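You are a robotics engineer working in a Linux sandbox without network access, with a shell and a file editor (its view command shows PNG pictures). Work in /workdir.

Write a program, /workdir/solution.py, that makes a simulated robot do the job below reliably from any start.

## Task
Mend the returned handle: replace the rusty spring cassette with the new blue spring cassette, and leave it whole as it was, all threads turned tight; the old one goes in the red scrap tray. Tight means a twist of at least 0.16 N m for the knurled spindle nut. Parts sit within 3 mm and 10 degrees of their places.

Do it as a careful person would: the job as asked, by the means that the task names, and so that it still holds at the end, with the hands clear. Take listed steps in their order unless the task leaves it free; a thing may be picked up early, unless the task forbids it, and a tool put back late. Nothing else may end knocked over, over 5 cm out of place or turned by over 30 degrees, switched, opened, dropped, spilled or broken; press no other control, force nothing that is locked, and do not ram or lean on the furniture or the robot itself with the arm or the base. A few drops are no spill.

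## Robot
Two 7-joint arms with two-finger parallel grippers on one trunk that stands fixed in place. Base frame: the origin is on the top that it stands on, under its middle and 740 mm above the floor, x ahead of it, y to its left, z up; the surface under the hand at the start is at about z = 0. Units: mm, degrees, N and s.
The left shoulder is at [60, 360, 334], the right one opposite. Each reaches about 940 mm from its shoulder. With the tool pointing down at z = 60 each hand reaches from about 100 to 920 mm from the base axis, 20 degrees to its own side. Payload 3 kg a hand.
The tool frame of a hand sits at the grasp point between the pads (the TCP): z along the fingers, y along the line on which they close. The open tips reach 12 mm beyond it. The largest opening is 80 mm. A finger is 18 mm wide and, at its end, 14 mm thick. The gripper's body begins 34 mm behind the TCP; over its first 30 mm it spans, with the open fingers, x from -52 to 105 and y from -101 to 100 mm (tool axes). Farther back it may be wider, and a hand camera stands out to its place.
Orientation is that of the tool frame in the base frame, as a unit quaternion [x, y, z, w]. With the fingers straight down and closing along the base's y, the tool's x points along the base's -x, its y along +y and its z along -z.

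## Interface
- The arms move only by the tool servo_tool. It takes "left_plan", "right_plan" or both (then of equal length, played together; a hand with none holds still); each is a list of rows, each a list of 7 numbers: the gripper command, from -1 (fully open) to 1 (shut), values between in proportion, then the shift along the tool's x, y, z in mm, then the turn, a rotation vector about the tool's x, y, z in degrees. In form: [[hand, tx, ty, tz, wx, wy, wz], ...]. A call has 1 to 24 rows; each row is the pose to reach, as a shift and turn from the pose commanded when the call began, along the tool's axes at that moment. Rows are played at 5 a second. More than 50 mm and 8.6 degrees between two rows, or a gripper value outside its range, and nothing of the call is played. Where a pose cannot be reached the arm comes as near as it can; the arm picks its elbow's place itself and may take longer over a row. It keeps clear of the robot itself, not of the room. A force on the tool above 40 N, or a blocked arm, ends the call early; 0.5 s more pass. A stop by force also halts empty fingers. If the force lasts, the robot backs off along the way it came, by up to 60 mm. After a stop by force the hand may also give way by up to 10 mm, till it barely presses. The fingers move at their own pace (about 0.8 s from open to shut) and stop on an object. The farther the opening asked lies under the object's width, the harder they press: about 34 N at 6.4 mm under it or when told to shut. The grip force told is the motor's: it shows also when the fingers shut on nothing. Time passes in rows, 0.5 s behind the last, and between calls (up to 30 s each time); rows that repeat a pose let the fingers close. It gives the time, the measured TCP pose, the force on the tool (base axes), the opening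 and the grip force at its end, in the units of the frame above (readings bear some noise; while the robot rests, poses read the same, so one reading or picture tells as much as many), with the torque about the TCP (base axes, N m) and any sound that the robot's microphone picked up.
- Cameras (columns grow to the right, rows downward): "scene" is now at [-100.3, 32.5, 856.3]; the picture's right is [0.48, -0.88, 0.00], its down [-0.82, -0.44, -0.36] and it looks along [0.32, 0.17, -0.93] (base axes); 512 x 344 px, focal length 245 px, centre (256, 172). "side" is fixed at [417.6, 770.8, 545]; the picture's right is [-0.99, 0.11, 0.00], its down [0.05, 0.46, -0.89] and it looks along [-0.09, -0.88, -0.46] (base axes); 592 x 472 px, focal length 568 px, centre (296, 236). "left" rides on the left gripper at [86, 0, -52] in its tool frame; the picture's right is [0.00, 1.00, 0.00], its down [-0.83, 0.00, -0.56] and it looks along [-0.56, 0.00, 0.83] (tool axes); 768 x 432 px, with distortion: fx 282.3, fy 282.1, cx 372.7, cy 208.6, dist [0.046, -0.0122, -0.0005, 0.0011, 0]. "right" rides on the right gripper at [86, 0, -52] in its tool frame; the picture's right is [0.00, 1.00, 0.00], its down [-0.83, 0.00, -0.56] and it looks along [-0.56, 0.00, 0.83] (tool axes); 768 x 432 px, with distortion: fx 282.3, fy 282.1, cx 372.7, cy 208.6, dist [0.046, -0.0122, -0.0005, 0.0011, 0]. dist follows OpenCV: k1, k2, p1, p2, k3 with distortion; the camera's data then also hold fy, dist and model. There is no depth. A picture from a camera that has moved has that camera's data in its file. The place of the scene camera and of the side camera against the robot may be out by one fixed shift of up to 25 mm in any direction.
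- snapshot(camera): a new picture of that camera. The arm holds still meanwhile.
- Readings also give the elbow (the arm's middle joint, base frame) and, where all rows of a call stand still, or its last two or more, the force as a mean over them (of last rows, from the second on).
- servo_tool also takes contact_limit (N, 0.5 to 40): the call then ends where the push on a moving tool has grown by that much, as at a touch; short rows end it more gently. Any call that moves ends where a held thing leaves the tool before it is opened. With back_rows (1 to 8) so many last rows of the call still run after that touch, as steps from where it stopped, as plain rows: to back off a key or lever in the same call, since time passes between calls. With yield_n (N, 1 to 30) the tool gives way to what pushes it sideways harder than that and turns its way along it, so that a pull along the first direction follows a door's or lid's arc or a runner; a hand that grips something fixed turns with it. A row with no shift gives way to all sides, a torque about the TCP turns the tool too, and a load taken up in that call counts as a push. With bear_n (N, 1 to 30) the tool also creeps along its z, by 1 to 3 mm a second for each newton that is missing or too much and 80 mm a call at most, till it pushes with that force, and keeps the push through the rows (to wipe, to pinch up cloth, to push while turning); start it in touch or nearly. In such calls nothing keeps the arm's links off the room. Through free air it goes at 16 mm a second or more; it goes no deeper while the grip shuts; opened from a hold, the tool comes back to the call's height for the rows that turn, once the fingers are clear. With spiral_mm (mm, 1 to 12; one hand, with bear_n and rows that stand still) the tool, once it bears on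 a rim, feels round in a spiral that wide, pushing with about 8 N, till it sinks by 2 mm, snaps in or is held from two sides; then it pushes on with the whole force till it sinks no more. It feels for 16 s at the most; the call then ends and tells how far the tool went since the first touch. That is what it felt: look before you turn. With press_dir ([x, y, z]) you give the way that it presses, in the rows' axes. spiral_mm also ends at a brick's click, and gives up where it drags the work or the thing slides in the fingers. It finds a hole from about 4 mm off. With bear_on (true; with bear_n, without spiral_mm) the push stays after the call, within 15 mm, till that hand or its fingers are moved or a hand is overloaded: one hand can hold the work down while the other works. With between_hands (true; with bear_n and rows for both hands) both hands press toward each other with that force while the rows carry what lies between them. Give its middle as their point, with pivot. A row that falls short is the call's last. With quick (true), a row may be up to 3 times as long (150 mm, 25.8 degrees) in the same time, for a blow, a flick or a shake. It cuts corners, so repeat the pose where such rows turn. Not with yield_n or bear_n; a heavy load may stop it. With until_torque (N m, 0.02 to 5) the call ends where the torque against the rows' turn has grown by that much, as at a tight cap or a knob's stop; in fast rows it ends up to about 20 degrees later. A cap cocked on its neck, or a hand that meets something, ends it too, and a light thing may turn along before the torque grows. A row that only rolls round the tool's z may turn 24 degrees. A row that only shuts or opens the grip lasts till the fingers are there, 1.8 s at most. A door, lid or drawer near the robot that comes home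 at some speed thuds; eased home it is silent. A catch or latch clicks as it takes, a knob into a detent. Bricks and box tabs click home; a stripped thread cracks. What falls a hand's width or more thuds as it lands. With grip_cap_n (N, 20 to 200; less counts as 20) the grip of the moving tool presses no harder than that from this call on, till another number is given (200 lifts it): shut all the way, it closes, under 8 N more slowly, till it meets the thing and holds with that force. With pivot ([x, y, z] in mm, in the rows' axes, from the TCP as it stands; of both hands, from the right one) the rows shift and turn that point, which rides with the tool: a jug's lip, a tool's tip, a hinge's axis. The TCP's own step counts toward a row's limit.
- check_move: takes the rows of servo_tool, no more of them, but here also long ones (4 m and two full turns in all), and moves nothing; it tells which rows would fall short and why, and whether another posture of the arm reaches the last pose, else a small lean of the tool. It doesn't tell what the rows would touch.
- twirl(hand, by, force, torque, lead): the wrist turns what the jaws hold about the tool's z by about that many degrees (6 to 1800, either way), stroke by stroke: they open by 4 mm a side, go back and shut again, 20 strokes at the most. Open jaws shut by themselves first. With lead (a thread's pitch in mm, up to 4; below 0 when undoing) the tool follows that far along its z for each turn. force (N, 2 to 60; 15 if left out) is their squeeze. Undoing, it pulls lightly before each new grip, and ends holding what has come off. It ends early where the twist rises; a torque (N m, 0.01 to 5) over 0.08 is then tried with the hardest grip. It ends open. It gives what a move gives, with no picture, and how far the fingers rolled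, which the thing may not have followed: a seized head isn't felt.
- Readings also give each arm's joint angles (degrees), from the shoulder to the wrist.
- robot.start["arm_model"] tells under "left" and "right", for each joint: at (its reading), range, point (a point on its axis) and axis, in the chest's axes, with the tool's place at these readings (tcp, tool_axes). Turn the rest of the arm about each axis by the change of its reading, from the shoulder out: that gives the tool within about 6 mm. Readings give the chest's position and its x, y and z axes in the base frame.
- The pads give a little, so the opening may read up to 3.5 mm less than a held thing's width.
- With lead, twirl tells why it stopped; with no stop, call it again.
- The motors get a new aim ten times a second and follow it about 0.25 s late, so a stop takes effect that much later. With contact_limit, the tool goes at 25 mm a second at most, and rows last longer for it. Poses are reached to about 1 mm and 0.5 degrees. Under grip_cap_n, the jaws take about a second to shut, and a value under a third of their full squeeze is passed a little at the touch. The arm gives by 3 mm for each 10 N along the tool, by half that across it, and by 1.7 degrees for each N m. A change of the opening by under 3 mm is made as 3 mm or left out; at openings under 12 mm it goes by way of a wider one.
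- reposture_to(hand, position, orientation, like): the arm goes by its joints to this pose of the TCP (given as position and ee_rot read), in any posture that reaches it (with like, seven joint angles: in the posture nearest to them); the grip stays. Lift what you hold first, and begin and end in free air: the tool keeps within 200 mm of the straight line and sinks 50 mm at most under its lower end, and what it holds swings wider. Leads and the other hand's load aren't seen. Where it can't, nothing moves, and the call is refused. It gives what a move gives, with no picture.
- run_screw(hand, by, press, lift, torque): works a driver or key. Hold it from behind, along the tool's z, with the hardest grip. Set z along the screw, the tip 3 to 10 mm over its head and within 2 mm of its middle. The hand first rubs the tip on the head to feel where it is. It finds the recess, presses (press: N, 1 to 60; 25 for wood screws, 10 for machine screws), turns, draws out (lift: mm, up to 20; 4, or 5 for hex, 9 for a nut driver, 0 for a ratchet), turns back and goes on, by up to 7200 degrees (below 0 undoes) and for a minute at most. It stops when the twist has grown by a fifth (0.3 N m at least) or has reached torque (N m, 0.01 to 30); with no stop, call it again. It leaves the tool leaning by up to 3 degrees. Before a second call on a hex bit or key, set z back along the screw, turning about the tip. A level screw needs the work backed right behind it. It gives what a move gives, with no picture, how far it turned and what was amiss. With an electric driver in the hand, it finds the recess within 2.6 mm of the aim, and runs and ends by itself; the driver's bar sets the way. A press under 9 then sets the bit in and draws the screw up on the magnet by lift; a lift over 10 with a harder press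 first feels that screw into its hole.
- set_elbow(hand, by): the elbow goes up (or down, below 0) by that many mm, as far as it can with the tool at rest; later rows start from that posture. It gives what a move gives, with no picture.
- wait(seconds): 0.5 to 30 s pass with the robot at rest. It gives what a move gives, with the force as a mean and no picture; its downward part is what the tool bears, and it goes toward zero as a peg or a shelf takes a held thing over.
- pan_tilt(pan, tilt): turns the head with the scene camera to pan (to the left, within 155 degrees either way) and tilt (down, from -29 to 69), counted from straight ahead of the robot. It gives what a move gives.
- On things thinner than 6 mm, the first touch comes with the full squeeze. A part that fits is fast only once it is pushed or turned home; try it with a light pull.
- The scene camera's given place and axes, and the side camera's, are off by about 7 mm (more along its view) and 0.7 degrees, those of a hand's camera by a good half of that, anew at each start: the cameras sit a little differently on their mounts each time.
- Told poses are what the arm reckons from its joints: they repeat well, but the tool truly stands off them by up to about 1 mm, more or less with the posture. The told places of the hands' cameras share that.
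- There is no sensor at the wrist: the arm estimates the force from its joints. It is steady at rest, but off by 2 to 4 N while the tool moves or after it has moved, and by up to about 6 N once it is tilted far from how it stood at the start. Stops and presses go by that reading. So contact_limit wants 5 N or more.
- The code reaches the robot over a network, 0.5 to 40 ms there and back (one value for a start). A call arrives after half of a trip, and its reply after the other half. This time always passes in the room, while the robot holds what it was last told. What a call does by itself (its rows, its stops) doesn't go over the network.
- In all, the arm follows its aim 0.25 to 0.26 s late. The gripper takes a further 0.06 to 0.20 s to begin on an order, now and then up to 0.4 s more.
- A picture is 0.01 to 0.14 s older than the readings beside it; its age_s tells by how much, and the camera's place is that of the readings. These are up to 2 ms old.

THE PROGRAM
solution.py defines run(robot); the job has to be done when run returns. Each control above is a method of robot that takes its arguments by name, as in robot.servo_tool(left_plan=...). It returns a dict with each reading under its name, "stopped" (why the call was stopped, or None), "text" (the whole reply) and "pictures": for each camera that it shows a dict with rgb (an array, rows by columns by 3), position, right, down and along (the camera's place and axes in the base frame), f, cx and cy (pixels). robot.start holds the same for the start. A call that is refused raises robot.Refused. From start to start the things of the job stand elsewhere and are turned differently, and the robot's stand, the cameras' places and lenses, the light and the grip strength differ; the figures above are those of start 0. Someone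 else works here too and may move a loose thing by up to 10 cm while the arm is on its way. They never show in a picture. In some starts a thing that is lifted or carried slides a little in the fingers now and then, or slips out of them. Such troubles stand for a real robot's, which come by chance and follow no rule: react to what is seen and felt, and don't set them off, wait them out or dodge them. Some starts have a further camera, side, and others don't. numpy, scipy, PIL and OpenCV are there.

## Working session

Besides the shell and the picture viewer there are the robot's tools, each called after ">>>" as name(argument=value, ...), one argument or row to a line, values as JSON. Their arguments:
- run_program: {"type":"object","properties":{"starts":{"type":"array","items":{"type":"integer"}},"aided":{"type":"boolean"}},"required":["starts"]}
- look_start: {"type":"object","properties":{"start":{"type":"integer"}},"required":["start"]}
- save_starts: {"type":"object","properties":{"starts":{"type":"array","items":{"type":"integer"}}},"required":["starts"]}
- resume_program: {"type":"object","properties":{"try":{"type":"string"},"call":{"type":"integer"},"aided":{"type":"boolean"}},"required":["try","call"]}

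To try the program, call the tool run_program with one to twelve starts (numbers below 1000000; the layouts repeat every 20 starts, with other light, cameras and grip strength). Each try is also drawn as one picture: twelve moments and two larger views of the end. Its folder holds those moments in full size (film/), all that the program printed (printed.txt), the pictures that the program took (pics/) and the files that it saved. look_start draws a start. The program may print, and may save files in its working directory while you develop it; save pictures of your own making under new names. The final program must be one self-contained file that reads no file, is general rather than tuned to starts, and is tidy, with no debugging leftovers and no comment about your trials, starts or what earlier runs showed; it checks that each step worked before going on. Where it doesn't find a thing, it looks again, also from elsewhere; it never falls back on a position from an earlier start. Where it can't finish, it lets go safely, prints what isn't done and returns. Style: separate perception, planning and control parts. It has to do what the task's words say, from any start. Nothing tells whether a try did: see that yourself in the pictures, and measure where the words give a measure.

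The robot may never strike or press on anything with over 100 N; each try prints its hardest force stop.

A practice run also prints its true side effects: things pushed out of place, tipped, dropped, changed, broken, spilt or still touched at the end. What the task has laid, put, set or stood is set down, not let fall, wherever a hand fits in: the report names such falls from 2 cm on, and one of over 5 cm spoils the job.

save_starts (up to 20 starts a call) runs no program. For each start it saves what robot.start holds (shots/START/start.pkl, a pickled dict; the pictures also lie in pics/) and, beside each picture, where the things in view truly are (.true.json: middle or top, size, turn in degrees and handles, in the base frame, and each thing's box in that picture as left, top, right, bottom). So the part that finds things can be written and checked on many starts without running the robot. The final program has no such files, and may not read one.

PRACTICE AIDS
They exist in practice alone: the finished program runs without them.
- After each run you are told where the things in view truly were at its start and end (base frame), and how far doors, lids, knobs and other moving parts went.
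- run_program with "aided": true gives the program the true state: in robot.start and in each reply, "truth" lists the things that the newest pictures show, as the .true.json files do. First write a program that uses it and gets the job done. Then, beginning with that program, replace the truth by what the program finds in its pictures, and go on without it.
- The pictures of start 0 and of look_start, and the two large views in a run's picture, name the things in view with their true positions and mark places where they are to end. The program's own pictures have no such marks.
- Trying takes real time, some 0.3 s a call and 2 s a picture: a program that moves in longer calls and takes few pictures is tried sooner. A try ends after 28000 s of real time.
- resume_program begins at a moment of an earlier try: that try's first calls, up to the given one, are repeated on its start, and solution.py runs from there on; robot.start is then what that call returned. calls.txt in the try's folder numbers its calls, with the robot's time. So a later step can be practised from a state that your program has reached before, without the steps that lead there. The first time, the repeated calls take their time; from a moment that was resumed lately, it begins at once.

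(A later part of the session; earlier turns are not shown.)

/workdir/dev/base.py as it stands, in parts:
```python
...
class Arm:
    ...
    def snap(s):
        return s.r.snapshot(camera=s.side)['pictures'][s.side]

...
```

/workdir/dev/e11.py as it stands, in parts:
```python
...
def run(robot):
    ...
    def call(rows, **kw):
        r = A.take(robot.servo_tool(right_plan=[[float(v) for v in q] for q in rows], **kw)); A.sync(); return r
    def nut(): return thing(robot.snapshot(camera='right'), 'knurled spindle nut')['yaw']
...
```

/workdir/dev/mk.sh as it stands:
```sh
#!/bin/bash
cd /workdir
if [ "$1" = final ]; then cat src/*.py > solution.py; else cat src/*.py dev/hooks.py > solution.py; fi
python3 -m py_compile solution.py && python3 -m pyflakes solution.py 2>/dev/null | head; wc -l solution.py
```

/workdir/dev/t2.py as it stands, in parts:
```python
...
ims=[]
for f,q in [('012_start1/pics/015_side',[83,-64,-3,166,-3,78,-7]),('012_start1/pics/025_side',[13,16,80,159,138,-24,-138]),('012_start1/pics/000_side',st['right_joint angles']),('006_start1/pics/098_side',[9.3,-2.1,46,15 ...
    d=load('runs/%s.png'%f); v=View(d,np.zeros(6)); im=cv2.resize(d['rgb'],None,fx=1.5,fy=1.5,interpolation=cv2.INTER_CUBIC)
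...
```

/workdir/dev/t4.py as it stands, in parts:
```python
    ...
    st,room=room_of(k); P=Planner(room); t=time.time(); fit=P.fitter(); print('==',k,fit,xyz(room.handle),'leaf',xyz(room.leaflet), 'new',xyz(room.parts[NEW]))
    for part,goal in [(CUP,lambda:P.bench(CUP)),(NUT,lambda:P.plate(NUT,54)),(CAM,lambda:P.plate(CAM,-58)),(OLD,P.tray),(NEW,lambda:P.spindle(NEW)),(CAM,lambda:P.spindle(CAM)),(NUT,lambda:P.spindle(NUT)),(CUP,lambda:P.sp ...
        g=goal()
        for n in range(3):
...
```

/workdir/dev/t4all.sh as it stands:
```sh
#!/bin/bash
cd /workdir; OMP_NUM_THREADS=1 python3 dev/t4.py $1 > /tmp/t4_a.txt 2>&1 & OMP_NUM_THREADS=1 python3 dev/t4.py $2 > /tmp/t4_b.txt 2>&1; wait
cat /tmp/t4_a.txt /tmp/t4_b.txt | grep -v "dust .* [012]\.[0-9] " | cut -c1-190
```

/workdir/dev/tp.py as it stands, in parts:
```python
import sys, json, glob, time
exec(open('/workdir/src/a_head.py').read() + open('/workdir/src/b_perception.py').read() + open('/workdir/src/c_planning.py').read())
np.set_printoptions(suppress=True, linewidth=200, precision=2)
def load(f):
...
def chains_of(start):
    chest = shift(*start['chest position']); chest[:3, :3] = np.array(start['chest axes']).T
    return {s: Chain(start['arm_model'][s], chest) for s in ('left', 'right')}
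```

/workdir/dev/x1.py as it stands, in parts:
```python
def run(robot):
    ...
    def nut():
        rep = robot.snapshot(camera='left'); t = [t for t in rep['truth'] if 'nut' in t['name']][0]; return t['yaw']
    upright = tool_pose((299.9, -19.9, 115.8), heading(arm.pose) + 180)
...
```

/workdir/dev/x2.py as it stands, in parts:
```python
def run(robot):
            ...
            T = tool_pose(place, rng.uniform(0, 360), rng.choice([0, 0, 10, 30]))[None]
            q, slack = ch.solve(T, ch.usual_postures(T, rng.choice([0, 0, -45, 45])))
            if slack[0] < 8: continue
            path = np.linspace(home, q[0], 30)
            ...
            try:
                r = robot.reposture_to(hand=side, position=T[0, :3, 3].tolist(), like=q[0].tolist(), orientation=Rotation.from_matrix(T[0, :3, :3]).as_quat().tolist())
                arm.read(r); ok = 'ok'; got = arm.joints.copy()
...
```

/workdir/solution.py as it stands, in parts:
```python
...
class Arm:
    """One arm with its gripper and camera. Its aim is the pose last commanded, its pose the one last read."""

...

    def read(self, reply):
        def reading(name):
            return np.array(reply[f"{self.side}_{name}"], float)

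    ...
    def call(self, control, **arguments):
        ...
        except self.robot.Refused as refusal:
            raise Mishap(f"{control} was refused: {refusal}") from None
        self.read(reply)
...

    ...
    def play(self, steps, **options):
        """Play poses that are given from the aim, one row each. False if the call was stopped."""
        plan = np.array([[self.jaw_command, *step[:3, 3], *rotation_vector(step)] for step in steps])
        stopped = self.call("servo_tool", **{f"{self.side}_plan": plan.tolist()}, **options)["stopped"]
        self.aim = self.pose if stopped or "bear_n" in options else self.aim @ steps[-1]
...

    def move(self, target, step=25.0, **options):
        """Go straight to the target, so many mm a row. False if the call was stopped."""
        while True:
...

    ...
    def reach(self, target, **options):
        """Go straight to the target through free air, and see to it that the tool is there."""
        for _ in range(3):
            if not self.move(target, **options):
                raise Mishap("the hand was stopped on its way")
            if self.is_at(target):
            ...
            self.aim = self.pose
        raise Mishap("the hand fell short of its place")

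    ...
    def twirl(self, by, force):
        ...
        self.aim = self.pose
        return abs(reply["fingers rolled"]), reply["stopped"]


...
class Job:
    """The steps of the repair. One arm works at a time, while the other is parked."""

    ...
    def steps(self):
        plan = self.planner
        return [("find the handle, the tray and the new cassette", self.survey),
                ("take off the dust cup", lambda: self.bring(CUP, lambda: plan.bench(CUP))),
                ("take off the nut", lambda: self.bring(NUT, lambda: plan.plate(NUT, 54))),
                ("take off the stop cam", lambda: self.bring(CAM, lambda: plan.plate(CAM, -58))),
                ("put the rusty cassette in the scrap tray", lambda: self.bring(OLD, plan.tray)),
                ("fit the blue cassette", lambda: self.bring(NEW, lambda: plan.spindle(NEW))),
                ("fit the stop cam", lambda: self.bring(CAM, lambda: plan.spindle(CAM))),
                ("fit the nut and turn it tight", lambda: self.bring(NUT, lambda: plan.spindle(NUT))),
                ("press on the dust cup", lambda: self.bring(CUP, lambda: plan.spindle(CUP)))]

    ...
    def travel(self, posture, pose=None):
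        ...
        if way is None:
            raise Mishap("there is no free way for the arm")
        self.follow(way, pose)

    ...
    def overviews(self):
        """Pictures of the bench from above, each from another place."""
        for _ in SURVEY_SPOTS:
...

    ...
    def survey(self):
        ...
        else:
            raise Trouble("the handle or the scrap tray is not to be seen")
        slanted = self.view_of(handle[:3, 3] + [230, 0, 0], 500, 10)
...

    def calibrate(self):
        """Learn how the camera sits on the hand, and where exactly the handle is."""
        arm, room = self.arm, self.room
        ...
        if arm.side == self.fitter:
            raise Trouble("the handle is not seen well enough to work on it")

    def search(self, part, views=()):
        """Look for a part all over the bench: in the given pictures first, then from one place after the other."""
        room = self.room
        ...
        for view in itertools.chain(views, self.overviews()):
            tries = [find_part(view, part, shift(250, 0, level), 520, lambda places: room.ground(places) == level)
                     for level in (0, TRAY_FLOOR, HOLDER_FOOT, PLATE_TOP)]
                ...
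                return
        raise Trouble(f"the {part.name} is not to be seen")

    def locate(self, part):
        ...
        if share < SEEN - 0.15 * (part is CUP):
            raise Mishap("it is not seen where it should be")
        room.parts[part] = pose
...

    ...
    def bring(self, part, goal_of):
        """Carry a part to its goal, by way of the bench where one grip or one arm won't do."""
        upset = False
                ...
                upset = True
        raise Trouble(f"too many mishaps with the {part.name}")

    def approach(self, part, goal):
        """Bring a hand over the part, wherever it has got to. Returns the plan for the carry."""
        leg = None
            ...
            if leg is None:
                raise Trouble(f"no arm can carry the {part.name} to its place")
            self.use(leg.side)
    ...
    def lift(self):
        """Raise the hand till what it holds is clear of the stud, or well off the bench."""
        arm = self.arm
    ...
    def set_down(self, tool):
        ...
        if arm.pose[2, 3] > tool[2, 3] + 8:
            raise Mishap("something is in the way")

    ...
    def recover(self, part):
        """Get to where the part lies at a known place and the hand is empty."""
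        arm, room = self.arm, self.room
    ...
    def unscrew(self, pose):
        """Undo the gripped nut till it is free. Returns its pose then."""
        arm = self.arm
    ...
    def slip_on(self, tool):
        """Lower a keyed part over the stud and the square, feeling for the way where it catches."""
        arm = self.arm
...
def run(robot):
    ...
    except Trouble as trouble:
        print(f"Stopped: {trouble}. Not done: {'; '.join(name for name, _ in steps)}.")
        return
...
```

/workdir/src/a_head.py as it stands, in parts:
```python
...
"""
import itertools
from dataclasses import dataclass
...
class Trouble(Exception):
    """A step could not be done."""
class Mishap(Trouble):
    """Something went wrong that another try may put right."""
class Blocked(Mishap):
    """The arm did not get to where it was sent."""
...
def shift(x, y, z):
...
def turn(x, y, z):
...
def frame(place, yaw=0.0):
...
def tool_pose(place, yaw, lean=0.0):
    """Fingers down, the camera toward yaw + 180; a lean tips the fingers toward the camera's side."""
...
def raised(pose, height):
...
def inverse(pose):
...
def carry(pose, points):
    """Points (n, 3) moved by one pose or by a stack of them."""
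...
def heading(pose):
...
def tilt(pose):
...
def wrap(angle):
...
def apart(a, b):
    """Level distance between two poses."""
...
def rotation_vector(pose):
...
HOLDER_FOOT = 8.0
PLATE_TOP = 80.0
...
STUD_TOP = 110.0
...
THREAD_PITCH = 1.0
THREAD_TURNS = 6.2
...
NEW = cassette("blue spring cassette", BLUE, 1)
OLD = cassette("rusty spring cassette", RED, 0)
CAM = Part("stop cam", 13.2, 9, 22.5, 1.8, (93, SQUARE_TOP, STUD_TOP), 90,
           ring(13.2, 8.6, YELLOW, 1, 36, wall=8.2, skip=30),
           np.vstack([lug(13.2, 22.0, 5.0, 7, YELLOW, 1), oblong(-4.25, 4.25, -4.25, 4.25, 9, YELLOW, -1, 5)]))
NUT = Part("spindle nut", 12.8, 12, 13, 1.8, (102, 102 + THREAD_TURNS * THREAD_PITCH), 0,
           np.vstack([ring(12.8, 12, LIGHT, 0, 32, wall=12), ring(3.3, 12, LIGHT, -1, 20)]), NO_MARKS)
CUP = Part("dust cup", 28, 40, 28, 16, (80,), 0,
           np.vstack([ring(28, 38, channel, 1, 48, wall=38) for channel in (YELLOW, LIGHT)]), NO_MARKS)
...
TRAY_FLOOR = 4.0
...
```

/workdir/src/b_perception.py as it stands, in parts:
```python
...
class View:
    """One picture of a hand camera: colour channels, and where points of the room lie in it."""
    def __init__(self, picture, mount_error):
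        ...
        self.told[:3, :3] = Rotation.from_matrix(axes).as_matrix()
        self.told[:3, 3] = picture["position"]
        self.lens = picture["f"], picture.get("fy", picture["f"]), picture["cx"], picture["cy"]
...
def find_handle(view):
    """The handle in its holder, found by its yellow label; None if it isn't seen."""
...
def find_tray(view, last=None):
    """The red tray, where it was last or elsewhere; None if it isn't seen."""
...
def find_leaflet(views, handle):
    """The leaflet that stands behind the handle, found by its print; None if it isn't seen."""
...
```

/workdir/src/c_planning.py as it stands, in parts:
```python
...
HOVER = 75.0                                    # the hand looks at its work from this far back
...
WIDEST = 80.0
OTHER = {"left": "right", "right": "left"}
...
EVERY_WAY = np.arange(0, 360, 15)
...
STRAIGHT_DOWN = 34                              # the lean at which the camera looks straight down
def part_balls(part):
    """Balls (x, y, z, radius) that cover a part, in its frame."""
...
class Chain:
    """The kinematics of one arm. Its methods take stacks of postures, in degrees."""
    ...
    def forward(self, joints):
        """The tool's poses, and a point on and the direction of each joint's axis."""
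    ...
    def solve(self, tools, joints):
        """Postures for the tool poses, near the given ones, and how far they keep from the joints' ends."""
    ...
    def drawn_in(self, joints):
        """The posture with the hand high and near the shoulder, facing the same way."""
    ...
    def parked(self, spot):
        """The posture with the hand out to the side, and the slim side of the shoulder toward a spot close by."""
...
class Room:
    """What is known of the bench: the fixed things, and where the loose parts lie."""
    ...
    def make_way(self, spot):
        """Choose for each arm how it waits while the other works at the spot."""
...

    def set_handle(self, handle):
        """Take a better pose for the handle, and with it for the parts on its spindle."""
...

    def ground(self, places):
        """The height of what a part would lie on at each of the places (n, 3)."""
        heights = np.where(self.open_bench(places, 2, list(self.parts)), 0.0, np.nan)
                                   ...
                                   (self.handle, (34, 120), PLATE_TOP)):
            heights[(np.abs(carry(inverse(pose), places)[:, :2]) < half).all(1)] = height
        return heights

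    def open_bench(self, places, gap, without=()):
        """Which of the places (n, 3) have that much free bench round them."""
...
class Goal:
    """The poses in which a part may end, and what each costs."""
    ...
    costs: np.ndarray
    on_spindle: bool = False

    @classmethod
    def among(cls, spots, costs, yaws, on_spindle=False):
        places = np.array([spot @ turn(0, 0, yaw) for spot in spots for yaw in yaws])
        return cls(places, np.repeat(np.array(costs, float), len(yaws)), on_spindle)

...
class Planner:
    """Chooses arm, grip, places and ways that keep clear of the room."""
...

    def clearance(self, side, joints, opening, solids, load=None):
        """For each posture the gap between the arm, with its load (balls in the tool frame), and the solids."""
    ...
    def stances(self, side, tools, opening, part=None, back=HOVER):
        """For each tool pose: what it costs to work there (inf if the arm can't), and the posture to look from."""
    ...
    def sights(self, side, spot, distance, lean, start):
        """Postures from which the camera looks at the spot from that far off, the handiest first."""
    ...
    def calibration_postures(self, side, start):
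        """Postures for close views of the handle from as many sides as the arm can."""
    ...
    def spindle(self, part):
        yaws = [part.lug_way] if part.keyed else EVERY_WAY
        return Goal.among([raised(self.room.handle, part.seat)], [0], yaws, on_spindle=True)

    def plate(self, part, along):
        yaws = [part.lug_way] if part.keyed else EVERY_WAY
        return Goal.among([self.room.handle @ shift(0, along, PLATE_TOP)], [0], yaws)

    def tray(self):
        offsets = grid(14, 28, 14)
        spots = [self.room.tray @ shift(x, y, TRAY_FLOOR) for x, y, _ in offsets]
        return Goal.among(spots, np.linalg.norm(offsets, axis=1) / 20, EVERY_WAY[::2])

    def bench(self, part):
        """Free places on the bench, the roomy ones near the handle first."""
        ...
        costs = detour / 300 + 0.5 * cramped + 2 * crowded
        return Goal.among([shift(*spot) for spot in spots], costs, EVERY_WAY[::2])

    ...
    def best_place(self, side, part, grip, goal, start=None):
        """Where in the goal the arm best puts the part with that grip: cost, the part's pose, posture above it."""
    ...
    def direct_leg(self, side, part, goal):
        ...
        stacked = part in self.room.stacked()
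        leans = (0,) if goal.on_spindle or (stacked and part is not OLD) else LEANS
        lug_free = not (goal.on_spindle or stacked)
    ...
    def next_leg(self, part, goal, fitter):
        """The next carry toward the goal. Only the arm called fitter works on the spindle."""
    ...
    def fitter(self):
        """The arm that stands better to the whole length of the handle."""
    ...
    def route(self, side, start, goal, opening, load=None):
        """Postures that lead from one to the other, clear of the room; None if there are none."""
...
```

```bash
cd /workdir && python3 - <<'EOF'
import pickle
st=pickle.load(open('shots/1/start.pkl','rb')); print(list(st.keys()))
EOF
grep -h "heard" runs/016_start3/printed.txt | cut -c90-250 | head -5
cat > src/d_control.py <<'EOF'


# ======================================================================================
# Control
# ======================================================================================

GRIP_FORCE = 40.0
TIGHT = 0.25                                    # N m; the job asks for 0.16, and the arm's reading is rough
SEEN, SURE = 0.5, 0.7                           # shares of its outline by which a part counts as seen
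SLIDE = 5.0                                     # how far a part may slide down in the fingers unnoticed
CARRY_HEIGHT = STUD_TOP + 15
STILL = np.eye(4)
SURVEY_SPOTS = ((290, -60, 0), (290, 170, 0), (290, -270, 0), (150, -130, 0), (150, 130, 0))


@dataclass
class Load:
    """A part in the hand, and the tool's pose in the part's frame."""
    part: Part
    grip: np.ndarray

    @property
    def balls(self):
        balls = part_balls(self.part)
        return np.c_[carry(inverse(self.grip), balls[:, :3]), balls[:, 3]]


class Arm:
    """One arm with its gripper and camera. Its aim is the pose last commanded, its pose the one last read."""

    def __init__(self, robot, side):
        self.robot, self.side = robot, side
        self.mount_error, self.calibrated = np.zeros(6), False
        self.jaw_command, self.load, self.heard = -1.0, None, ""
        self.read(robot.start)
        self.aim = self.pose

    def read(self, reply):
        def reading(name):
            return np.array(reply[f"{self.side}_{name}"], float)

        self.pose = shift(*reading("position"))
        self.pose[:3, :3] = Rotation.from_quat(reading("ee_rot")).as_matrix()
        self.joints, self.opening = reading("joint angles"), float(reading("opening"))
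        self.heard += str(reply.get("heard", ""))

    def call(self, control, **arguments):
        """Use one of the robot's controls, and notice at once when the load is lost."""
        try:
            reply = getattr(self.robot, control)(**arguments)
        except self.robot.Refused as refusal:
            raise Blocked(f"{control} was refused: {refusal}") from None
        self.read(reply)
        if self.load and not self.holds(self.load.part):
            self.load, self.aim = None, self.pose
            raise Mishap("it has slipped out of the fingers")
        return reply

    def look(self):
        return View(self.call("snapshot", camera=self.side)["pictures"][self.side], self.mount_error)

    def play(self, steps, **options):
        """Play poses that are given from the aim, one row each. False if the call was stopped."""
        plan = np.array([[self.jaw_command, *step[:3, 3], *rotation_vector(step)] for step in steps])
        stopped = self.call("servo_tool", **{f"{self.side}_plan": plan.tolist()}, **options)["stopped"]
        self.aim = self.pose if stopped or "bear_n" in options else self.aim @ steps[-1]
        return not stopped

    def move(self, target, step=25.0, **options):
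        """Go straight to the target, so many mm a row. False if the call was stopped."""
        while True:
            rest = inverse(self.aim) @ target
            way, spin = rest[:3, 3], rotation_vector(rest)
            count = int(max(np.linalg.norm(way) / step, np.linalg.norm(spin) / 8)) + 1
            shares = np.arange(1, min(count, 24) + 1) / count
            if not self.play([shift(*way * share) @ turn(*spin * share) for share in shares], **options):
                return False
            if count <= 24:
                return True

    def is_at(self, target):
        miss = inverse(target) @ self.pose
        return np.linalg.norm(miss[:3, 3]) < 2 and np.linalg.norm(rotation_vector(miss)) < 2

    def reach(self, target, **options):
        """Go straight to the target through free air, and see to it that the tool is there."""
        for _ in range(3):
            unhindered = self.move(target, **options)
            if self.is_at(target):
                return
            if not unhindered:
                raise Blocked("the hand was stopped on its way")
            self.aim = self.pose
        raise Blocked("the hand fell short of its place")

    def swing(self, pose, posture):
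        """Go by the joints to the pose, in about that posture."""
        stopped = self.call("reposture_to", hand=self.side, position=pose[:3, 3].tolist(), like=posture.tolist(),
                            orientation=Rotation.from_matrix(pose[:3, :3]).as_quat().tolist())["stopped"]
        self.aim = pose if self.is_at(pose) else self.pose
        if stopped:
            raise Mishap(f"the arm was {stopped}")

    def open(self, opening):
        self.jaw_command, self.load = 1 - 2 * min(opening, WIDEST) / WIDEST, None
        self.play([STILL])

    def shut(self):
        self.jaw_command = 1.0
        self.play([STILL] * 3, grip_cap_n=GRIP_FORCE)

    def holds(self, part):
        return 2 * part.radius - 4.5 < self.opening < part.radius + part.reach + 2.5

    def twirl(self, by, force):
        """Turn what is between the jaws along its thread. Returns how far, and whether it stopped early."""
        self.load = None
        reply = self.call("twirl", hand=self.side, by=by, force=force, lead=float(np.sign(by)) * THREAD_PITCH)
        self.aim = self.pose
        return abs(reply["fingers rolled"]), bool(reply["stopped"])


class Job:
    """The steps of the repair. One arm works at a time, while the other is parked."""

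    def __init__(self, robot):
        chest = shift(*robot.start["chest position"])
        chest[:3, :3] = np.transpose(robot.start["chest axes"])
        self.arms = {side: Arm(robot, side) for side in OTHER}
        self.room = Room({side: Chain(robot.start["arm_model"][side], chest) for side in OTHER})
        self.planner = Planner(self.room)
        self.arm = self.arms["right"]
        self.fitter = self.stance = None
        self.survey_spots = list(SURVEY_SPOTS)

    def steps(self):
        plan = self.planner
        return [("find the handle, the tray and the new cassette", self.survey),
                ("take off the dust cup", lambda: self.bring(CUP, plan.bench)),
                ("take off the nut", lambda: self.bring(NUT, plan.plate)),
                ("take off the stop cam", lambda: self.bring(CAM, plan.plate)),
                ("put the rusty cassette in the scrap tray", lambda: self.bring(OLD, plan.tray)),
                ("fit the blue cassette", lambda: self.bring(NEW, plan.spindle)),
                ("fit the stop cam", lambda: self.bring(CAM, plan.spindle)),
                ("fit the nut and turn it tight", lambda: self.bring(NUT, plan.spindle)),
                ("press on the dust cup", lambda: self.bring(CUP, plan.spindle))]

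    # ---- getting about ----

    def follow(self, postures, end=None):
        """Go through the postures, by the joints or else with the tool along the same way; end is the last pose."""
        arm, chain, hops = self.arm, self.room.chains[self.arm.side], []
        for start, goal in zip([arm.joints] + postures, postures):
            hops += list(np.linspace(start, goal, int(np.abs(goal - start)[:6].max() / 45) + 2)[1:])
        poses = chain.forward(np.array(hops))[0]
        if end is not None:
            poses[-1] = end
        for pose, posture in zip(poses, hops):
            try:
                arm.swing(pose, posture)
            except Blocked:
                for stop in [*chain.forward(np.linspace(arm.joints, posture, 5)[1:-1])[0], pose]:
                    arm.reach(stop)

    def travel(self, posture, pose=None):
        arm = self.arm
        self.stance = arm.side, posture
        way = self.planner.route(arm.side, arm.joints, posture, arm.opening, arm.load and arm.load.balls)
        if way is None:
            raise Blocked("there is no free way for the arm")
        self.follow(way, pose)

    def use(self, side):
        """Make ready to work with one arm: the other is parked, and this one's camera is calibrated."""
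        other, parking = self.arms[OTHER[side]], self.room.parking[OTHER[side]]
        if other is self.arm:
            self.travel(parking)
        elif np.abs(other.joints - parking).max() > 20:
            self.arm = other
            self.follow([parking])
        self.arm = self.arms[side]
        if not self.arm.calibrated:
            self.calibrate()

    def back_off(self):
        """Take the open hand away from whatever it is next to."""
        arm = self.arm
        if arm.pose[2, 3] < 70 + PLATE_TOP * self.room.over_handle(arm.pose):
            arm.reach(arm.aim @ shift(0, 0, -HOVER))

    def views_of(self, spot, *sights):
        """Pictures of the spot, one for each distance and lean that the arm can get to."""
        for distance, lean in sights:
            for posture in self.planner.sights(self.arm.side, spot, distance, lean, self.arm.joints)[:2]:
                with contextlib.suppress(Blocked):
                    self.travel(posture)
                    yield self.arm.look()
                    break

    def overviews(self):
        """Pictures of the bench from above, each from another place."""
        for _ in SURVEY_SPOTS:
            self.survey_spots.append(self.survey_spots.pop(0))
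            yield from self.views_of(self.survey_spots[-1], (430, STRAIGHT_DOWN))

    # ---- finding things ----

    def survey(self):
        room = self.room
        for side in ("left", "right"):
            self.arm = self.arms[side]
            self.follow([room.chains[side].drawn_in(self.arm.joints)] + [room.parking[side]] * (side == "left"))
        views, handle = [], None
        for view in self.overviews():
            views.append(view)
            handle = find_handle(view) if handle is None else handle
            room.tray = find_tray(view) if room.tray is None else room.tray
            if handle is not None and room.tray is not None:
                break
        else:
            raise Trouble("the handle or the scrap tray is not to be seen")
        slanted = list(self.views_of(handle[:3, 3] + [230, 0, 0], (500, 10)))
        room.handle, room.leaflet = handle, find_leaflet(views[-1:] + slanted, handle)
        room.parts = {part: raised(handle, part.seat) @ turn(0, 0, part.lug_way) for part in (OLD, CAM, NUT, CUP)}
        self.search(NEW, views)
        self.fitter = self.planner.fitter()
        self.use(self.fitter)

    def calibrate(self):
        """Learn how the camera sits on the hand, and where exactly the handle is."""
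        arm, room, views = self.arm, self.room, []
        for posture in self.planner.calibration_postures(arm.side, arm.joints):
            with contextlib.suppress(Blocked):
                self.travel(posture)
                views.append(arm.look())
        arm.calibrated = True
        mount_error, handle, share = calibrate(views, room.handle) if len(views) >= 3 else (None, None, 0)
        if share > 0.4:
            arm.mount_error = mount_error
            if arm.side == self.fitter:
                room.set_handle(handle)
        elif arm.side == self.fitter:
            raise Trouble("the handle is not seen well enough to work on it")

    def search(self, part, views, on_spindle=False):
        """Look for a part all over the bench: in the given pictures first, then from one place after the other."""
        room, best, best_share = self.room, None, SEEN
        room.parts.pop(part, None)
        for view in itertools.chain(views, self.overviews()):
            tries = [find_part(view, part, shift(250, 0, level), 520, lambda places: room.ground(places) == level)
                     for level in (0, TRAY_FLOOR, HOLDER_FOOT, PLATE_TOP)]
            for pose, share in tries + ([find_on_spindle(view, part, room.handle)] if on_spindle else []):
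                if share > best_share:
                    best, best_share = pose, share
            if best_share > SURE:
                break
        if best is None:
            raise Trouble(f"the {part.name} is not to be seen")
        room.parts[part] = best

    def locate(self, part, view):
        """Find a part in a close view. Returns by how many mm and degrees it lay off."""
        room, expected = self.room, self.room.parts[part]
        if part in room.stacked():
            pose, share = find_on_spindle(view, part, room.handle)
        else:
            pose, share = find_part(view, part, expected, 12)
            if share < SEEN:
                pose, share = find_part(view, part, expected, 120, lambda places: room.ground(places) == places[:, 2])
        if share < SEEN - 0.1 * (part is CUP):
            raise Mishap("it is not seen where it should be")
        room.parts[part] = pose
        return np.linalg.norm((pose - expected)[:3, 3]), abs(wrap(heading(pose) - heading(expected)))

    def check_tray(self, view):
        """See that the tray stands where it stood; if not, find it again."""
        room, last = self.room, self.room.tray
        for view in itertools.chain([view], self.overviews()):
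            tray = find_tray(view, last)
            if tray is not None:
                room.tray = tray
                break
        else:
            raise Trouble("the scrap tray is not to be seen")
        if apart(tray, last) > 12 or abs(wrap(2 * (heading(tray) - heading(last)))) > 20:
            raise Mishap("the tray has been moved")

    # ---- moving parts ----

    def bring(self, part, goal_of):
        """Carry a part to its goal, by way of the bench where one grip or one arm won't do."""
        upset = False
        for _ in range(14):
            try:
                if upset:
                    self.recover(part)
                upset, goal = False, goal_of(part)
                leg = self.approach(part, goal)
                self.take(part, leg)
                self.put(leg.goal)
                if leg.goal is goal:
                    return
            except Mishap as mishap:
                print(f"The {part.name}: {mishap}. Trying again.")
                upset = True
                if isinstance(mishap, Blocked):
                    self.planner.shun(*self.stance)
        raise Trouble(f"too many mishaps with the {part.name}")

    def approach(self, part, goal):
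        """Bring a hand over the part, wherever it has got to. Returns the plan for the carry."""
        leg = None
        for _ in range(6):
            if leg is None:
                self.room.make_way(self.room.parts[part][:3, 3])
                leg = self.planner.next_leg(part, goal, self.fitter)
            if leg is None:
                raise Trouble(f"no arm can carry the {part.name} to its place")
            self.use(leg.side)
            tool = leg.tool(self.room.parts[part])
            costs, postures = self.planner.stances(leg.side, tool[None], leg.opening, part)
            if np.isinf(costs[0]):
                leg = None
                continue
            hover, self.stance = tool @ shift(0, 0, -HOVER), (leg.side, postures[0])
            if np.abs(postures[0] - self.arm.joints).max() < 15 and apart(hover, self.arm.pose) < 60:
                self.arm.reach(hover)
            else:
                self.travel(postures[0], hover)
            distance, angle = self.locate(part, self.arm.look())
            if distance < 2 and angle < 3:
                return leg
            if distance > 12 or angle > 15:
                leg = None
        raise Mishap("it does not stay in its place")

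    def take(self, part, leg):
        arm, room = self.arm, self.room
        pose, stacked = room.parts[part], part in room.stacked()
        tool = leg.tool(pose)
        arm.open(leg.opening)
        arm.reach(tool @ shift(0, 0, -40))
        arm.reach(tool, step=5, contact_limit=10)
        arm.shut()
        if not arm.holds(part):
            raise Mishap("the jaws did not close on it")
        if stacked and part is NUT:
            pose = self.unscrew(pose)
        grip = inverse(pose) @ arm.pose
        arm.load = Load(part, grip @ shift(0, inverse(grip)[1, 3], 0))
        del room.parts[part]
        if stacked and part is CUP:
            arm.move(raised(arm.aim, 16), step=1.5)
        self.lift()

    def lift(self):
        """Raise the hand till what it holds is clear of the stud, or well off the bench."""
        arm = self.arm
        underside = (arm.pose @ inverse(arm.load.grip))[2, 3]
        if underside > PLATE_TOP - 5:
            arm.reach(raised(arm.aim, max(0, CARRY_HEIGHT - underside)), step=6)
        elif underside < 30:
            arm.reach(arm.aim @ shift(0, 0, -45))

    def put(self, goal):
        """Carry the load to the goal, put it there, and see that it is there."""
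        arm, room, part, grip = self.arm, self.room, self.arm.load.part, self.arm.load.grip
        _, place, posture = self.planner.best_place(arm.side, part, grip, goal, arm.joints)
        if place is None:
            raise Mishap("with this grip the arm does not reach its place")
        tool = place @ grip
        above = raised(tool, min(45, CARRY_HEIGHT - place[2, 3]))
        self.travel(room.chains[arm.side].solve(above[None], posture[None])[0][0], above)
        if goal.kind == "tray":
            self.check_tray(arm.look())
            self.travel(room.chains[arm.side].solve(above[None], posture[None])[0][0], above)
        if goal.kind != "spindle":
            self.set_down(tool)
        else:
            {NUT: self.screw_on, CUP: self.press_on}.get(part, self.slip_on)(tool)
        room.parts[part] = place
        arm.open(part.opening)
        arm.reach(arm.aim @ shift(0, 0, -HOVER))
        view = arm.look()
        distance, angle = self.locate(part, view)
        if goal.kind == "tray":
            self.check_tray(view)
        if goal.kind == "spindle" and (distance > 3 or angle > 8) or goal.kind == "tray" and distance > 20:
            raise Mishap("it does not lie as it should")

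    def set_down(self, tool):
        """Lower the load till it touches."""
        arm = self.arm
        for _ in range(3):
            arm.move(raised(tool, -2.5), step=3, contact_limit=6)
            if arm.pose[2, 3] < tool[2, 3] + 2:
                return
        if arm.pose[2, 3] > tool[2, 3] + SLIDE + 3:
            raise Blocked("something is in the way")

    def recover(self, part):
        """Get to where the part lies at a known place and the hand is empty."""
        arm, room = self.arm, self.room
        if arm.load:
            self.lift()
            self.put(self.planner.bench(part))
            return
        last = room.parts.pop(part, arm.pose)
        arm.open(max(arm.opening, part.opening))
        self.back_off()
        views = self.views_of(last[:3, 3] * [1, 1, room.over_handle(last) * 0.7], (280, STRAIGHT_DOWN), (290, 10))
        self.search(part, views, on_spindle=apart(last, room.handle) < 40)

    def withdraw(self):
        """Leave nothing in the hand, and the hand clear of the work."""
        arm = self.arm
        with contextlib.suppress(Trouble):
            if arm.load:
                self.recover(arm.load.part)
        with contextlib.suppress(Trouble):
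            if arm.load:
                arm.move(raised(arm.aim, -arm.aim[2, 3]), step=3, contact_limit=6)
        with contextlib.suppress(Trouble):
            arm.open(max(arm.opening, arm.load.part.opening if arm.load else 0))
            self.back_off()
            self.travel(self.room.parking[arm.side])

    # ---- work on the spindle ----

    def unscrew(self, pose):
        """Undo the gripped nut till it is free. Returns its pose then."""
        arm = self.arm
        height, middles = arm.pose[2, 3] - pose[2, 3], []
        for _ in range(6):
            arm.twirl(-800, GRIP_FORCE)
            middles.append(arm.pose[:2, 3])
            if arm.holds(NUT):
                arm.shut()
                if len(middles) > 2:
                    self.room.set_handle(frame((*np.mean(middles, axis=0), 0), heading(self.room.handle)))
                return raised(self.room.handle, arm.pose[2, 3] - height)
        raise Mishap("it does not come off its thread")

    def slip_on(self, tool):
        """Lower a keyed part over the stud and the square, feeling for the way where it catches."""
        def seated():
            return arm.pose[2, 3] < tool[2, 3] + SLIDE

        arm = self.arm
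        wiggle = [turn(0, 0, 5 * np.sin(phase)) for phase in np.linspace(0, 2 * np.pi, 17)[1:]]
        for attempt in range(4):
            if attempt > 1:
                arm.play(wiggle, bear_n=6, yield_n=3)
            arm.move(raised(arm.aim, tool[2, 3] - 2 - arm.aim[2, 3]), step=2, contact_limit=7)
            if not seated():
                arm.play([STILL] * 2, bear_n=8, spiral_mm=3 + attempt)
            if seated():
                arm.play([STILL] * 3, bear_n=8)
                return
        raise Mishap("it does not go down on the spindle")

    def screw_on(self, tool):
        """Set the nut on the stud, run it down its thread and turn it tight."""
        arm, whole = self.arm, 360 * THREAD_TURNS
        start = raised(tool, THREAD_TURNS * THREAD_PITCH)
        arm.move(raised(start, -2), step=1.5, contact_limit=6)
        if arm.pose[2, 3] > start[2, 3] + 1.2:
            arm.play([STILL] * 2, bear_n=6, spiral_mm=4)
        self.room.parts[NUT] = raised(self.room.handle, NUT.rests[1])
        rolled, stopped = 0.0, False
        for _ in range(8):
            angle, stopped = arm.twirl(720, 15)
            rolled += angle
            if stopped and rolled > whole - 200 or rolled > whole + 720:
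                break
        if not stopped or rolled < whole - 200:
            raise Mishap("it does not run down its thread")
        self.tighten(tool)

    def tighten(self, tool):
        """Turn the nut with the hardest grip till the twist has been reached in two strokes running."""
        arm, reached = self.arm, 0
        start = tool_pose(tool[:3, 3], heading(tool) + 180) @ turn(0, 0, -30)
        for _ in range(10):
            arm.open(NUT.opening - 10)
            arm.reach(start)
            arm.shut()
            if not arm.holds(NUT):
                break
            free = arm.play([turn(0, 0, angle) for angle in range(8, 49, 8)], until_torque=TIGHT)
            reached = 0 if free else reached + 1
            if reached == 2:
                arm.play([turn(0, 0, angle) for angle in (8, 16, 24)])
                return
        raise Mishap("it does not turn tight")

    def press_on(self, tool):
        """Press the cup down till it is heard to snap home."""
        arm = self.arm
        arm.heard = ""
        arm.move(raised(tool, -1), step=2, contact_limit=8)
        if arm.pose[2, 3] > tool[2, 3] + SLIDE:
            arm.play([STILL] * 2, bear_n=8, spiral_mm=5)
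        arm.play([STILL] * 10, bear_n=30)
        if "snap" not in arm.heard:
            arm.move(raised(arm.aim, -15), step=1)
        if "snap" not in arm.heard:
            raise Mishap("it does not snap home")


def run(robot):
    job = Job(robot)
    steps = job.steps()
    try:
        while steps:
            steps[0][1]()
            print("Done:", steps.pop(0)[0])
    except Trouble as trouble:
        print(f"Stopped: {trouble}. Not done: {'; '.join(name for name, _ in steps)}.")
    job.withdraw()
EOF
python3 - <<'EOF'
def sub(f, a, b, n=1):
    s=open(f).read(); assert s.count(a)>=1, (f,a); open(f,'w').write(s.replace(a,b) if n==0 else s.replace(a,b,n))
A,B,C='src/a_head.py','src/b_perception.py','src/c_planning.py'
sub(A,'import itertools','import contextlib\nimport itertools')
sub(C,'''    on_spindle: bool = False

    @classmethod
    def among(cls, spots, costs, yaws, on_spindle=False):''','''    kind: str = "bench"

    @classmethod
    def among(cls, kind, spots, costs, yaws):''')
sub(C,'len(yaws)), on_spindle)','len(yaws)), kind)')
sub(C,'''Goal.among([raised(self.room.handle, part.seat)], [0], yaws, on_spindle=True)''','''Goal.among("spindle", [raised(self.room.handle, part.seat)], [0], yaws)''')
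sub(C,'''    def plate(self, part, along):
        yaws = [part.lug_way] if part.keyed else EVERY_WAY
        return Goal.among([self.room.handle @ shift(0, along, PLATE_TOP)], [0], yaws)

    def tray(self):''','''    def plate(self, part):
        """The nut's or the cam's waiting place on the handle's plate."""
        spot = self.room.handle @ shift(0, {NUT: 54, CAM: -58}[part], PLATE_TOP)
        return Goal.among("plate", [spot], [0], [part.lug_way] if part.keyed else EVERY_WAY)

    def tray(self, part):''')
sub(C,'Goal.among(spots, np','Goal.among("tray", spots, np')
sub(C,'Goal.among([shift(*spot) for spot in spots]','Goal.among("bench", [shift(*spot) for spot in spots]')
sub(C,'goal.on_spindle','goal.kind == "spindle"',0)
sub(C,'''    def clearance(self''','''    def shun(self, side, posture):
        self.shunned[side].append(posture)

    def clearance(self''')
sub(C,'''    def set_handle(self''','''    def over_handle(self, pose):
        return self.handle is not None and bool((np.abs((inverse(self.handle) @ pose)[:2, 3]) < (60, 130)).all())

    def set_handle(self''')
sub(C,'''            heights[(np.abs(carry(inverse(pose), places)[:, :2]) < half).all(1)] = height
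''','''            heights[(np.abs(carry(inverse(pose), places)[:, :2]) < half).all(1)] = height
        for pose in [self.handle] + [pose for other, pose in self.parts.items() if other is not part]:
            heights[np.linalg.norm(places[:, :2] - pose[:2, 3], axis=1) < 15] = np.nan
''')
sub(C,'''    def ground(self, places):
        """The height of what a part would lie on at each of the places (n, 3)."""''','''    def ground(self, part, places):
        """The height of what the part would lie on at each of the places (n, 3); nan where it can't lie."""''')
D='src/d_control.py'
sub(D,'room.ground(places)','room.ground(part, places)',0)
sub('dev/t4.py','[(CUP,lambda:P.bench(CUP)),(NUT,lambda:P.plate(NUT,54)),(CAM,lambda:P.plate(CAM,-58)),(OLD,P.tray),(NEW,lambda:P.spindle(NEW)),(CAM,lambda:P.spindle(CAM)),(NUT,lambda:P.spindle(NUT)),(CUP,lambda:P.spindle(CUP))]','[(CUP,P.bench),(NUT,P.plate),(CAM,P.plate),(OLD,P.tray),(NEW,P.spindle),(CAM,P.spindle),(NUT,P.spindle),(CUP,P.spindle)]')
sub('dev/t4.py','g=goal()','g=goal(part)')
EOF
cat > dev/hooks.py <<'EOF'


# ---- dev hooks ----
import time as _time
np.set_printoptions(suppress=True, linewidth=220, precision=2)
_S = dict(n=0, truth={}, t=0)
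def _xyz(p): return '(%.1f %.1f %.1f y%.1f t%.1f)' % (*p[:3, 3], heading(p), tilt(p))
def _extra(rep):
    skip = ('time_s', 'left_', 'right_', 'chest', 'head pan', 'right joints', 'left joints')
    s = ' | '.join(l for l in rep['text'].split('\n') if not l.startswith(skip))
    for a, b in (('the force on the tool changed by as much as was asked', 'TOUCH'), ("; the commanded pose now lies on the row's line, as far along as the tool got", ''),
                 ('; the commanded pose is now the measured one', ''), ('stopped in row ', 'row'), (' (left hand):', ''), (' (right hand):', ''),
                 ('it sank and bears again, or is held from two sides', 'SANK'), (' tool went since the first touch', '')):
        s = s.replace(a, b)
    return s[:200]
class _Spy:
    def __init__(self, robot): self.r = robot; self.start = robot.start; self.Refused = robot.Refused
    def __getattr__(self, control):
        def f(**a):
            side = a.get('hand') or a.get('camera') or ('left' if 'left_plan' in a else 'right')
            try: rep = getattr(self.r, control)(**a)
            except self.Refused as e:
                print('   REFUSED', control, side, np.round(a.get('position', 0)), np.round(a.get('like', 0)), e); raise
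            _S['n'] += 1
            if control == 'snapshot':
                _S['truth'] = {t['name']: t for t in rep.get('truth', [])}
                print('   #%d look' % _S['n'], side, {n[:4]: (t['centre'], t['yaw'], t['tilt']) for n, t in _S['truth'].items() if n.split()[-1] in ('cassette', 'cam', 'nut', 'cup') and abs(t['tilt']) > 2} or '')
                return rep
            pose = shift(*rep[side + '_position']); pose[:3, :3] = Rotation.from_quat(rep[side + '_ee_rot']).as_matrix(); q = np.array(rep[side + '_joint angles'])
            opts = ' '.join('%s=%g' % (k[:6], v) for k, v in a.items() if k not in ('left_plan', 'right_plan', 'hand', 'position', 'orientation', 'like'))
            rows = a.get(side + '_plan')
            print('   #%d %.0fs %s %s %s %s%s f%s op%.1f/%.0f %s' % (_S['n'], rep['time_s'], side[0], control[:5] + (str(len(rows)) if rows else ''), opts, _xyz(pose @ turn(0, 180, 0)),
                  ' q' + str(np.round(q).astype(int).tolist()).replace(' ', '') if control != 'servo_tool' else '', str(np.round(rep[side + '_wrist_force']).astype(int).tolist()).replace(' ', ''), rep[side + '_opening'], rep[side + '_finger_force'], _extra(rep)),
                  ('dq %.0f' % np.abs(q - a['like']).max()) if 'like' in a else '')
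            return rep
        return f
def _true(part):
    for n, t in _S['truth'].items():
        if part.name in n: return 'TRUE %s y%s t%s' % (t['centre'], t['yaw'], t['tilt'])
    return ''
_fp = find_part
def find_part(view, part, near, span, *a, **k):
    pose, share = _fp(view, part, near, span, *a, **k)
    if share > .3 or span < 500: print('  find', part.name[:9], span, _xyz(pose), 'share %.2f' % share, _true(part))
    return pose, share
_fs = find_on_spindle
def find_on_spindle(view, part, handle):
    pose, share = _fs(view, part, handle)
    print('  spindle', part.name[:9], _xyz(pose), 'dz %.1f' % (pose[2, 3] - part.seat), 'share %.2f' % share, _true(part)); return pose, share
_cal = calibrate
def calibrate(views, handle):
    r = _cal(views, handle); print('  calibrate', len(views), r[0], _xyz(handle), '->', _xyz(r[1]), 'share %.2f' % r[2]); return r
for _n in ('find_handle', 'find_tray', 'find_leaflet'):
    def _w(f, n):
        def g(*a):
            r = f(*a); print('  ' + n, None if r is None else _xyz(r)); return r
        return g
    globals()[_n] = _w(globals()[_n], _n)
_nl = Planner.next_leg
def _next(self, part, goal, fitter):
    t = _time.process_time(); leg = _nl(self, part, goal, fitter)
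    print('  leg', part.name[:9], leg and (leg.side, _xyz(leg.tool(self.room.parts[part]) @ turn(0, 180, 0)), 'aside %.0f' % leg.aside, 'direct' if leg.goal is goal else 'relay', 'cost %.1f' % leg.cost), '%.1fs' % (_time.process_time() - t)); return leg
Planner.next_leg = _next
_run = run
def run(robot):
    try: _run(_Spy(robot))
    finally: print('.' * 1500)
EOF
cat > dev/lg.sh <<'EOF'
#!/bin/bash
# lg.sh RUN FROM_PATTERN N [width] [before]
cd /workdir; grep -v "^\.\.\.\." runs/$1/printed.txt | grep -B${5:-0} -A${3:-30} -m1 -- "$2" | cut -c1-${4:-170}
EOF
cat > dev/sum.sh <<'EOF'
#!/bin/bash
# sum.sh RUNPREFIX
cd /workdir; for d in $(ls -d runs/$1_* | sort -V); do echo "== $d done $(grep -c ^Done $d/printed.txt) calls $(wc -l < $d/calls.txt) relays $(grep -c "'relay'" $d/printed.txt)"; awk '/#[0-9]+ /{match($0,/#[0-9]+/); n=substr($0,RSTART,RLENGTH)} /Trying again|Stopped|REFUSED|Traceback|Error|look (left|right) \{/{print "   " n, $0}' $d/printed.txt | sed 's/ Trying again.//; s/ spring cassette//' | cut -c1-170 | head -${2:-12}; done
EOF
chmod +x dev/*.sh; dev/mk.sh
```

```text
['stopped', 'text', 'time_s', 'left_position', 'left_ee_rot', 'left_wrist_force', 'left_torque', 'left_opening', 'left_finger_force', 'left_joint angles', 'left_elbow', 'right_position', 'right_ee_rot', 'right_wrist_force', 'right_torque', 'right_opening', 'right_finger_force', 'right_joint angles', 'right_elbow', 'chest position', 'chest axes', 'head pan, tilt', 'pictures', 'arm_model']
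 pop 
 op56.0/45 heard: snap 
1499 solution.py
```

```bash
cd /workdir && python3 - <<'EOF'
def sub(f, a, b, n=1):
    s=open(f).read(); assert s.count(a)>=1, (f,a); open(f,'w').write(s.replace(a,b) if n==0 else s.replace(a,b,n))
sub('src/d_control.py','''self.heard += str(reply.get("heard", ""))''','''self.heard += "".join(line for line in reply["text"].splitlines() if line.startswith("heard"))''')
EOF
dev/mk.sh
```

```text
1499 solution.py
```

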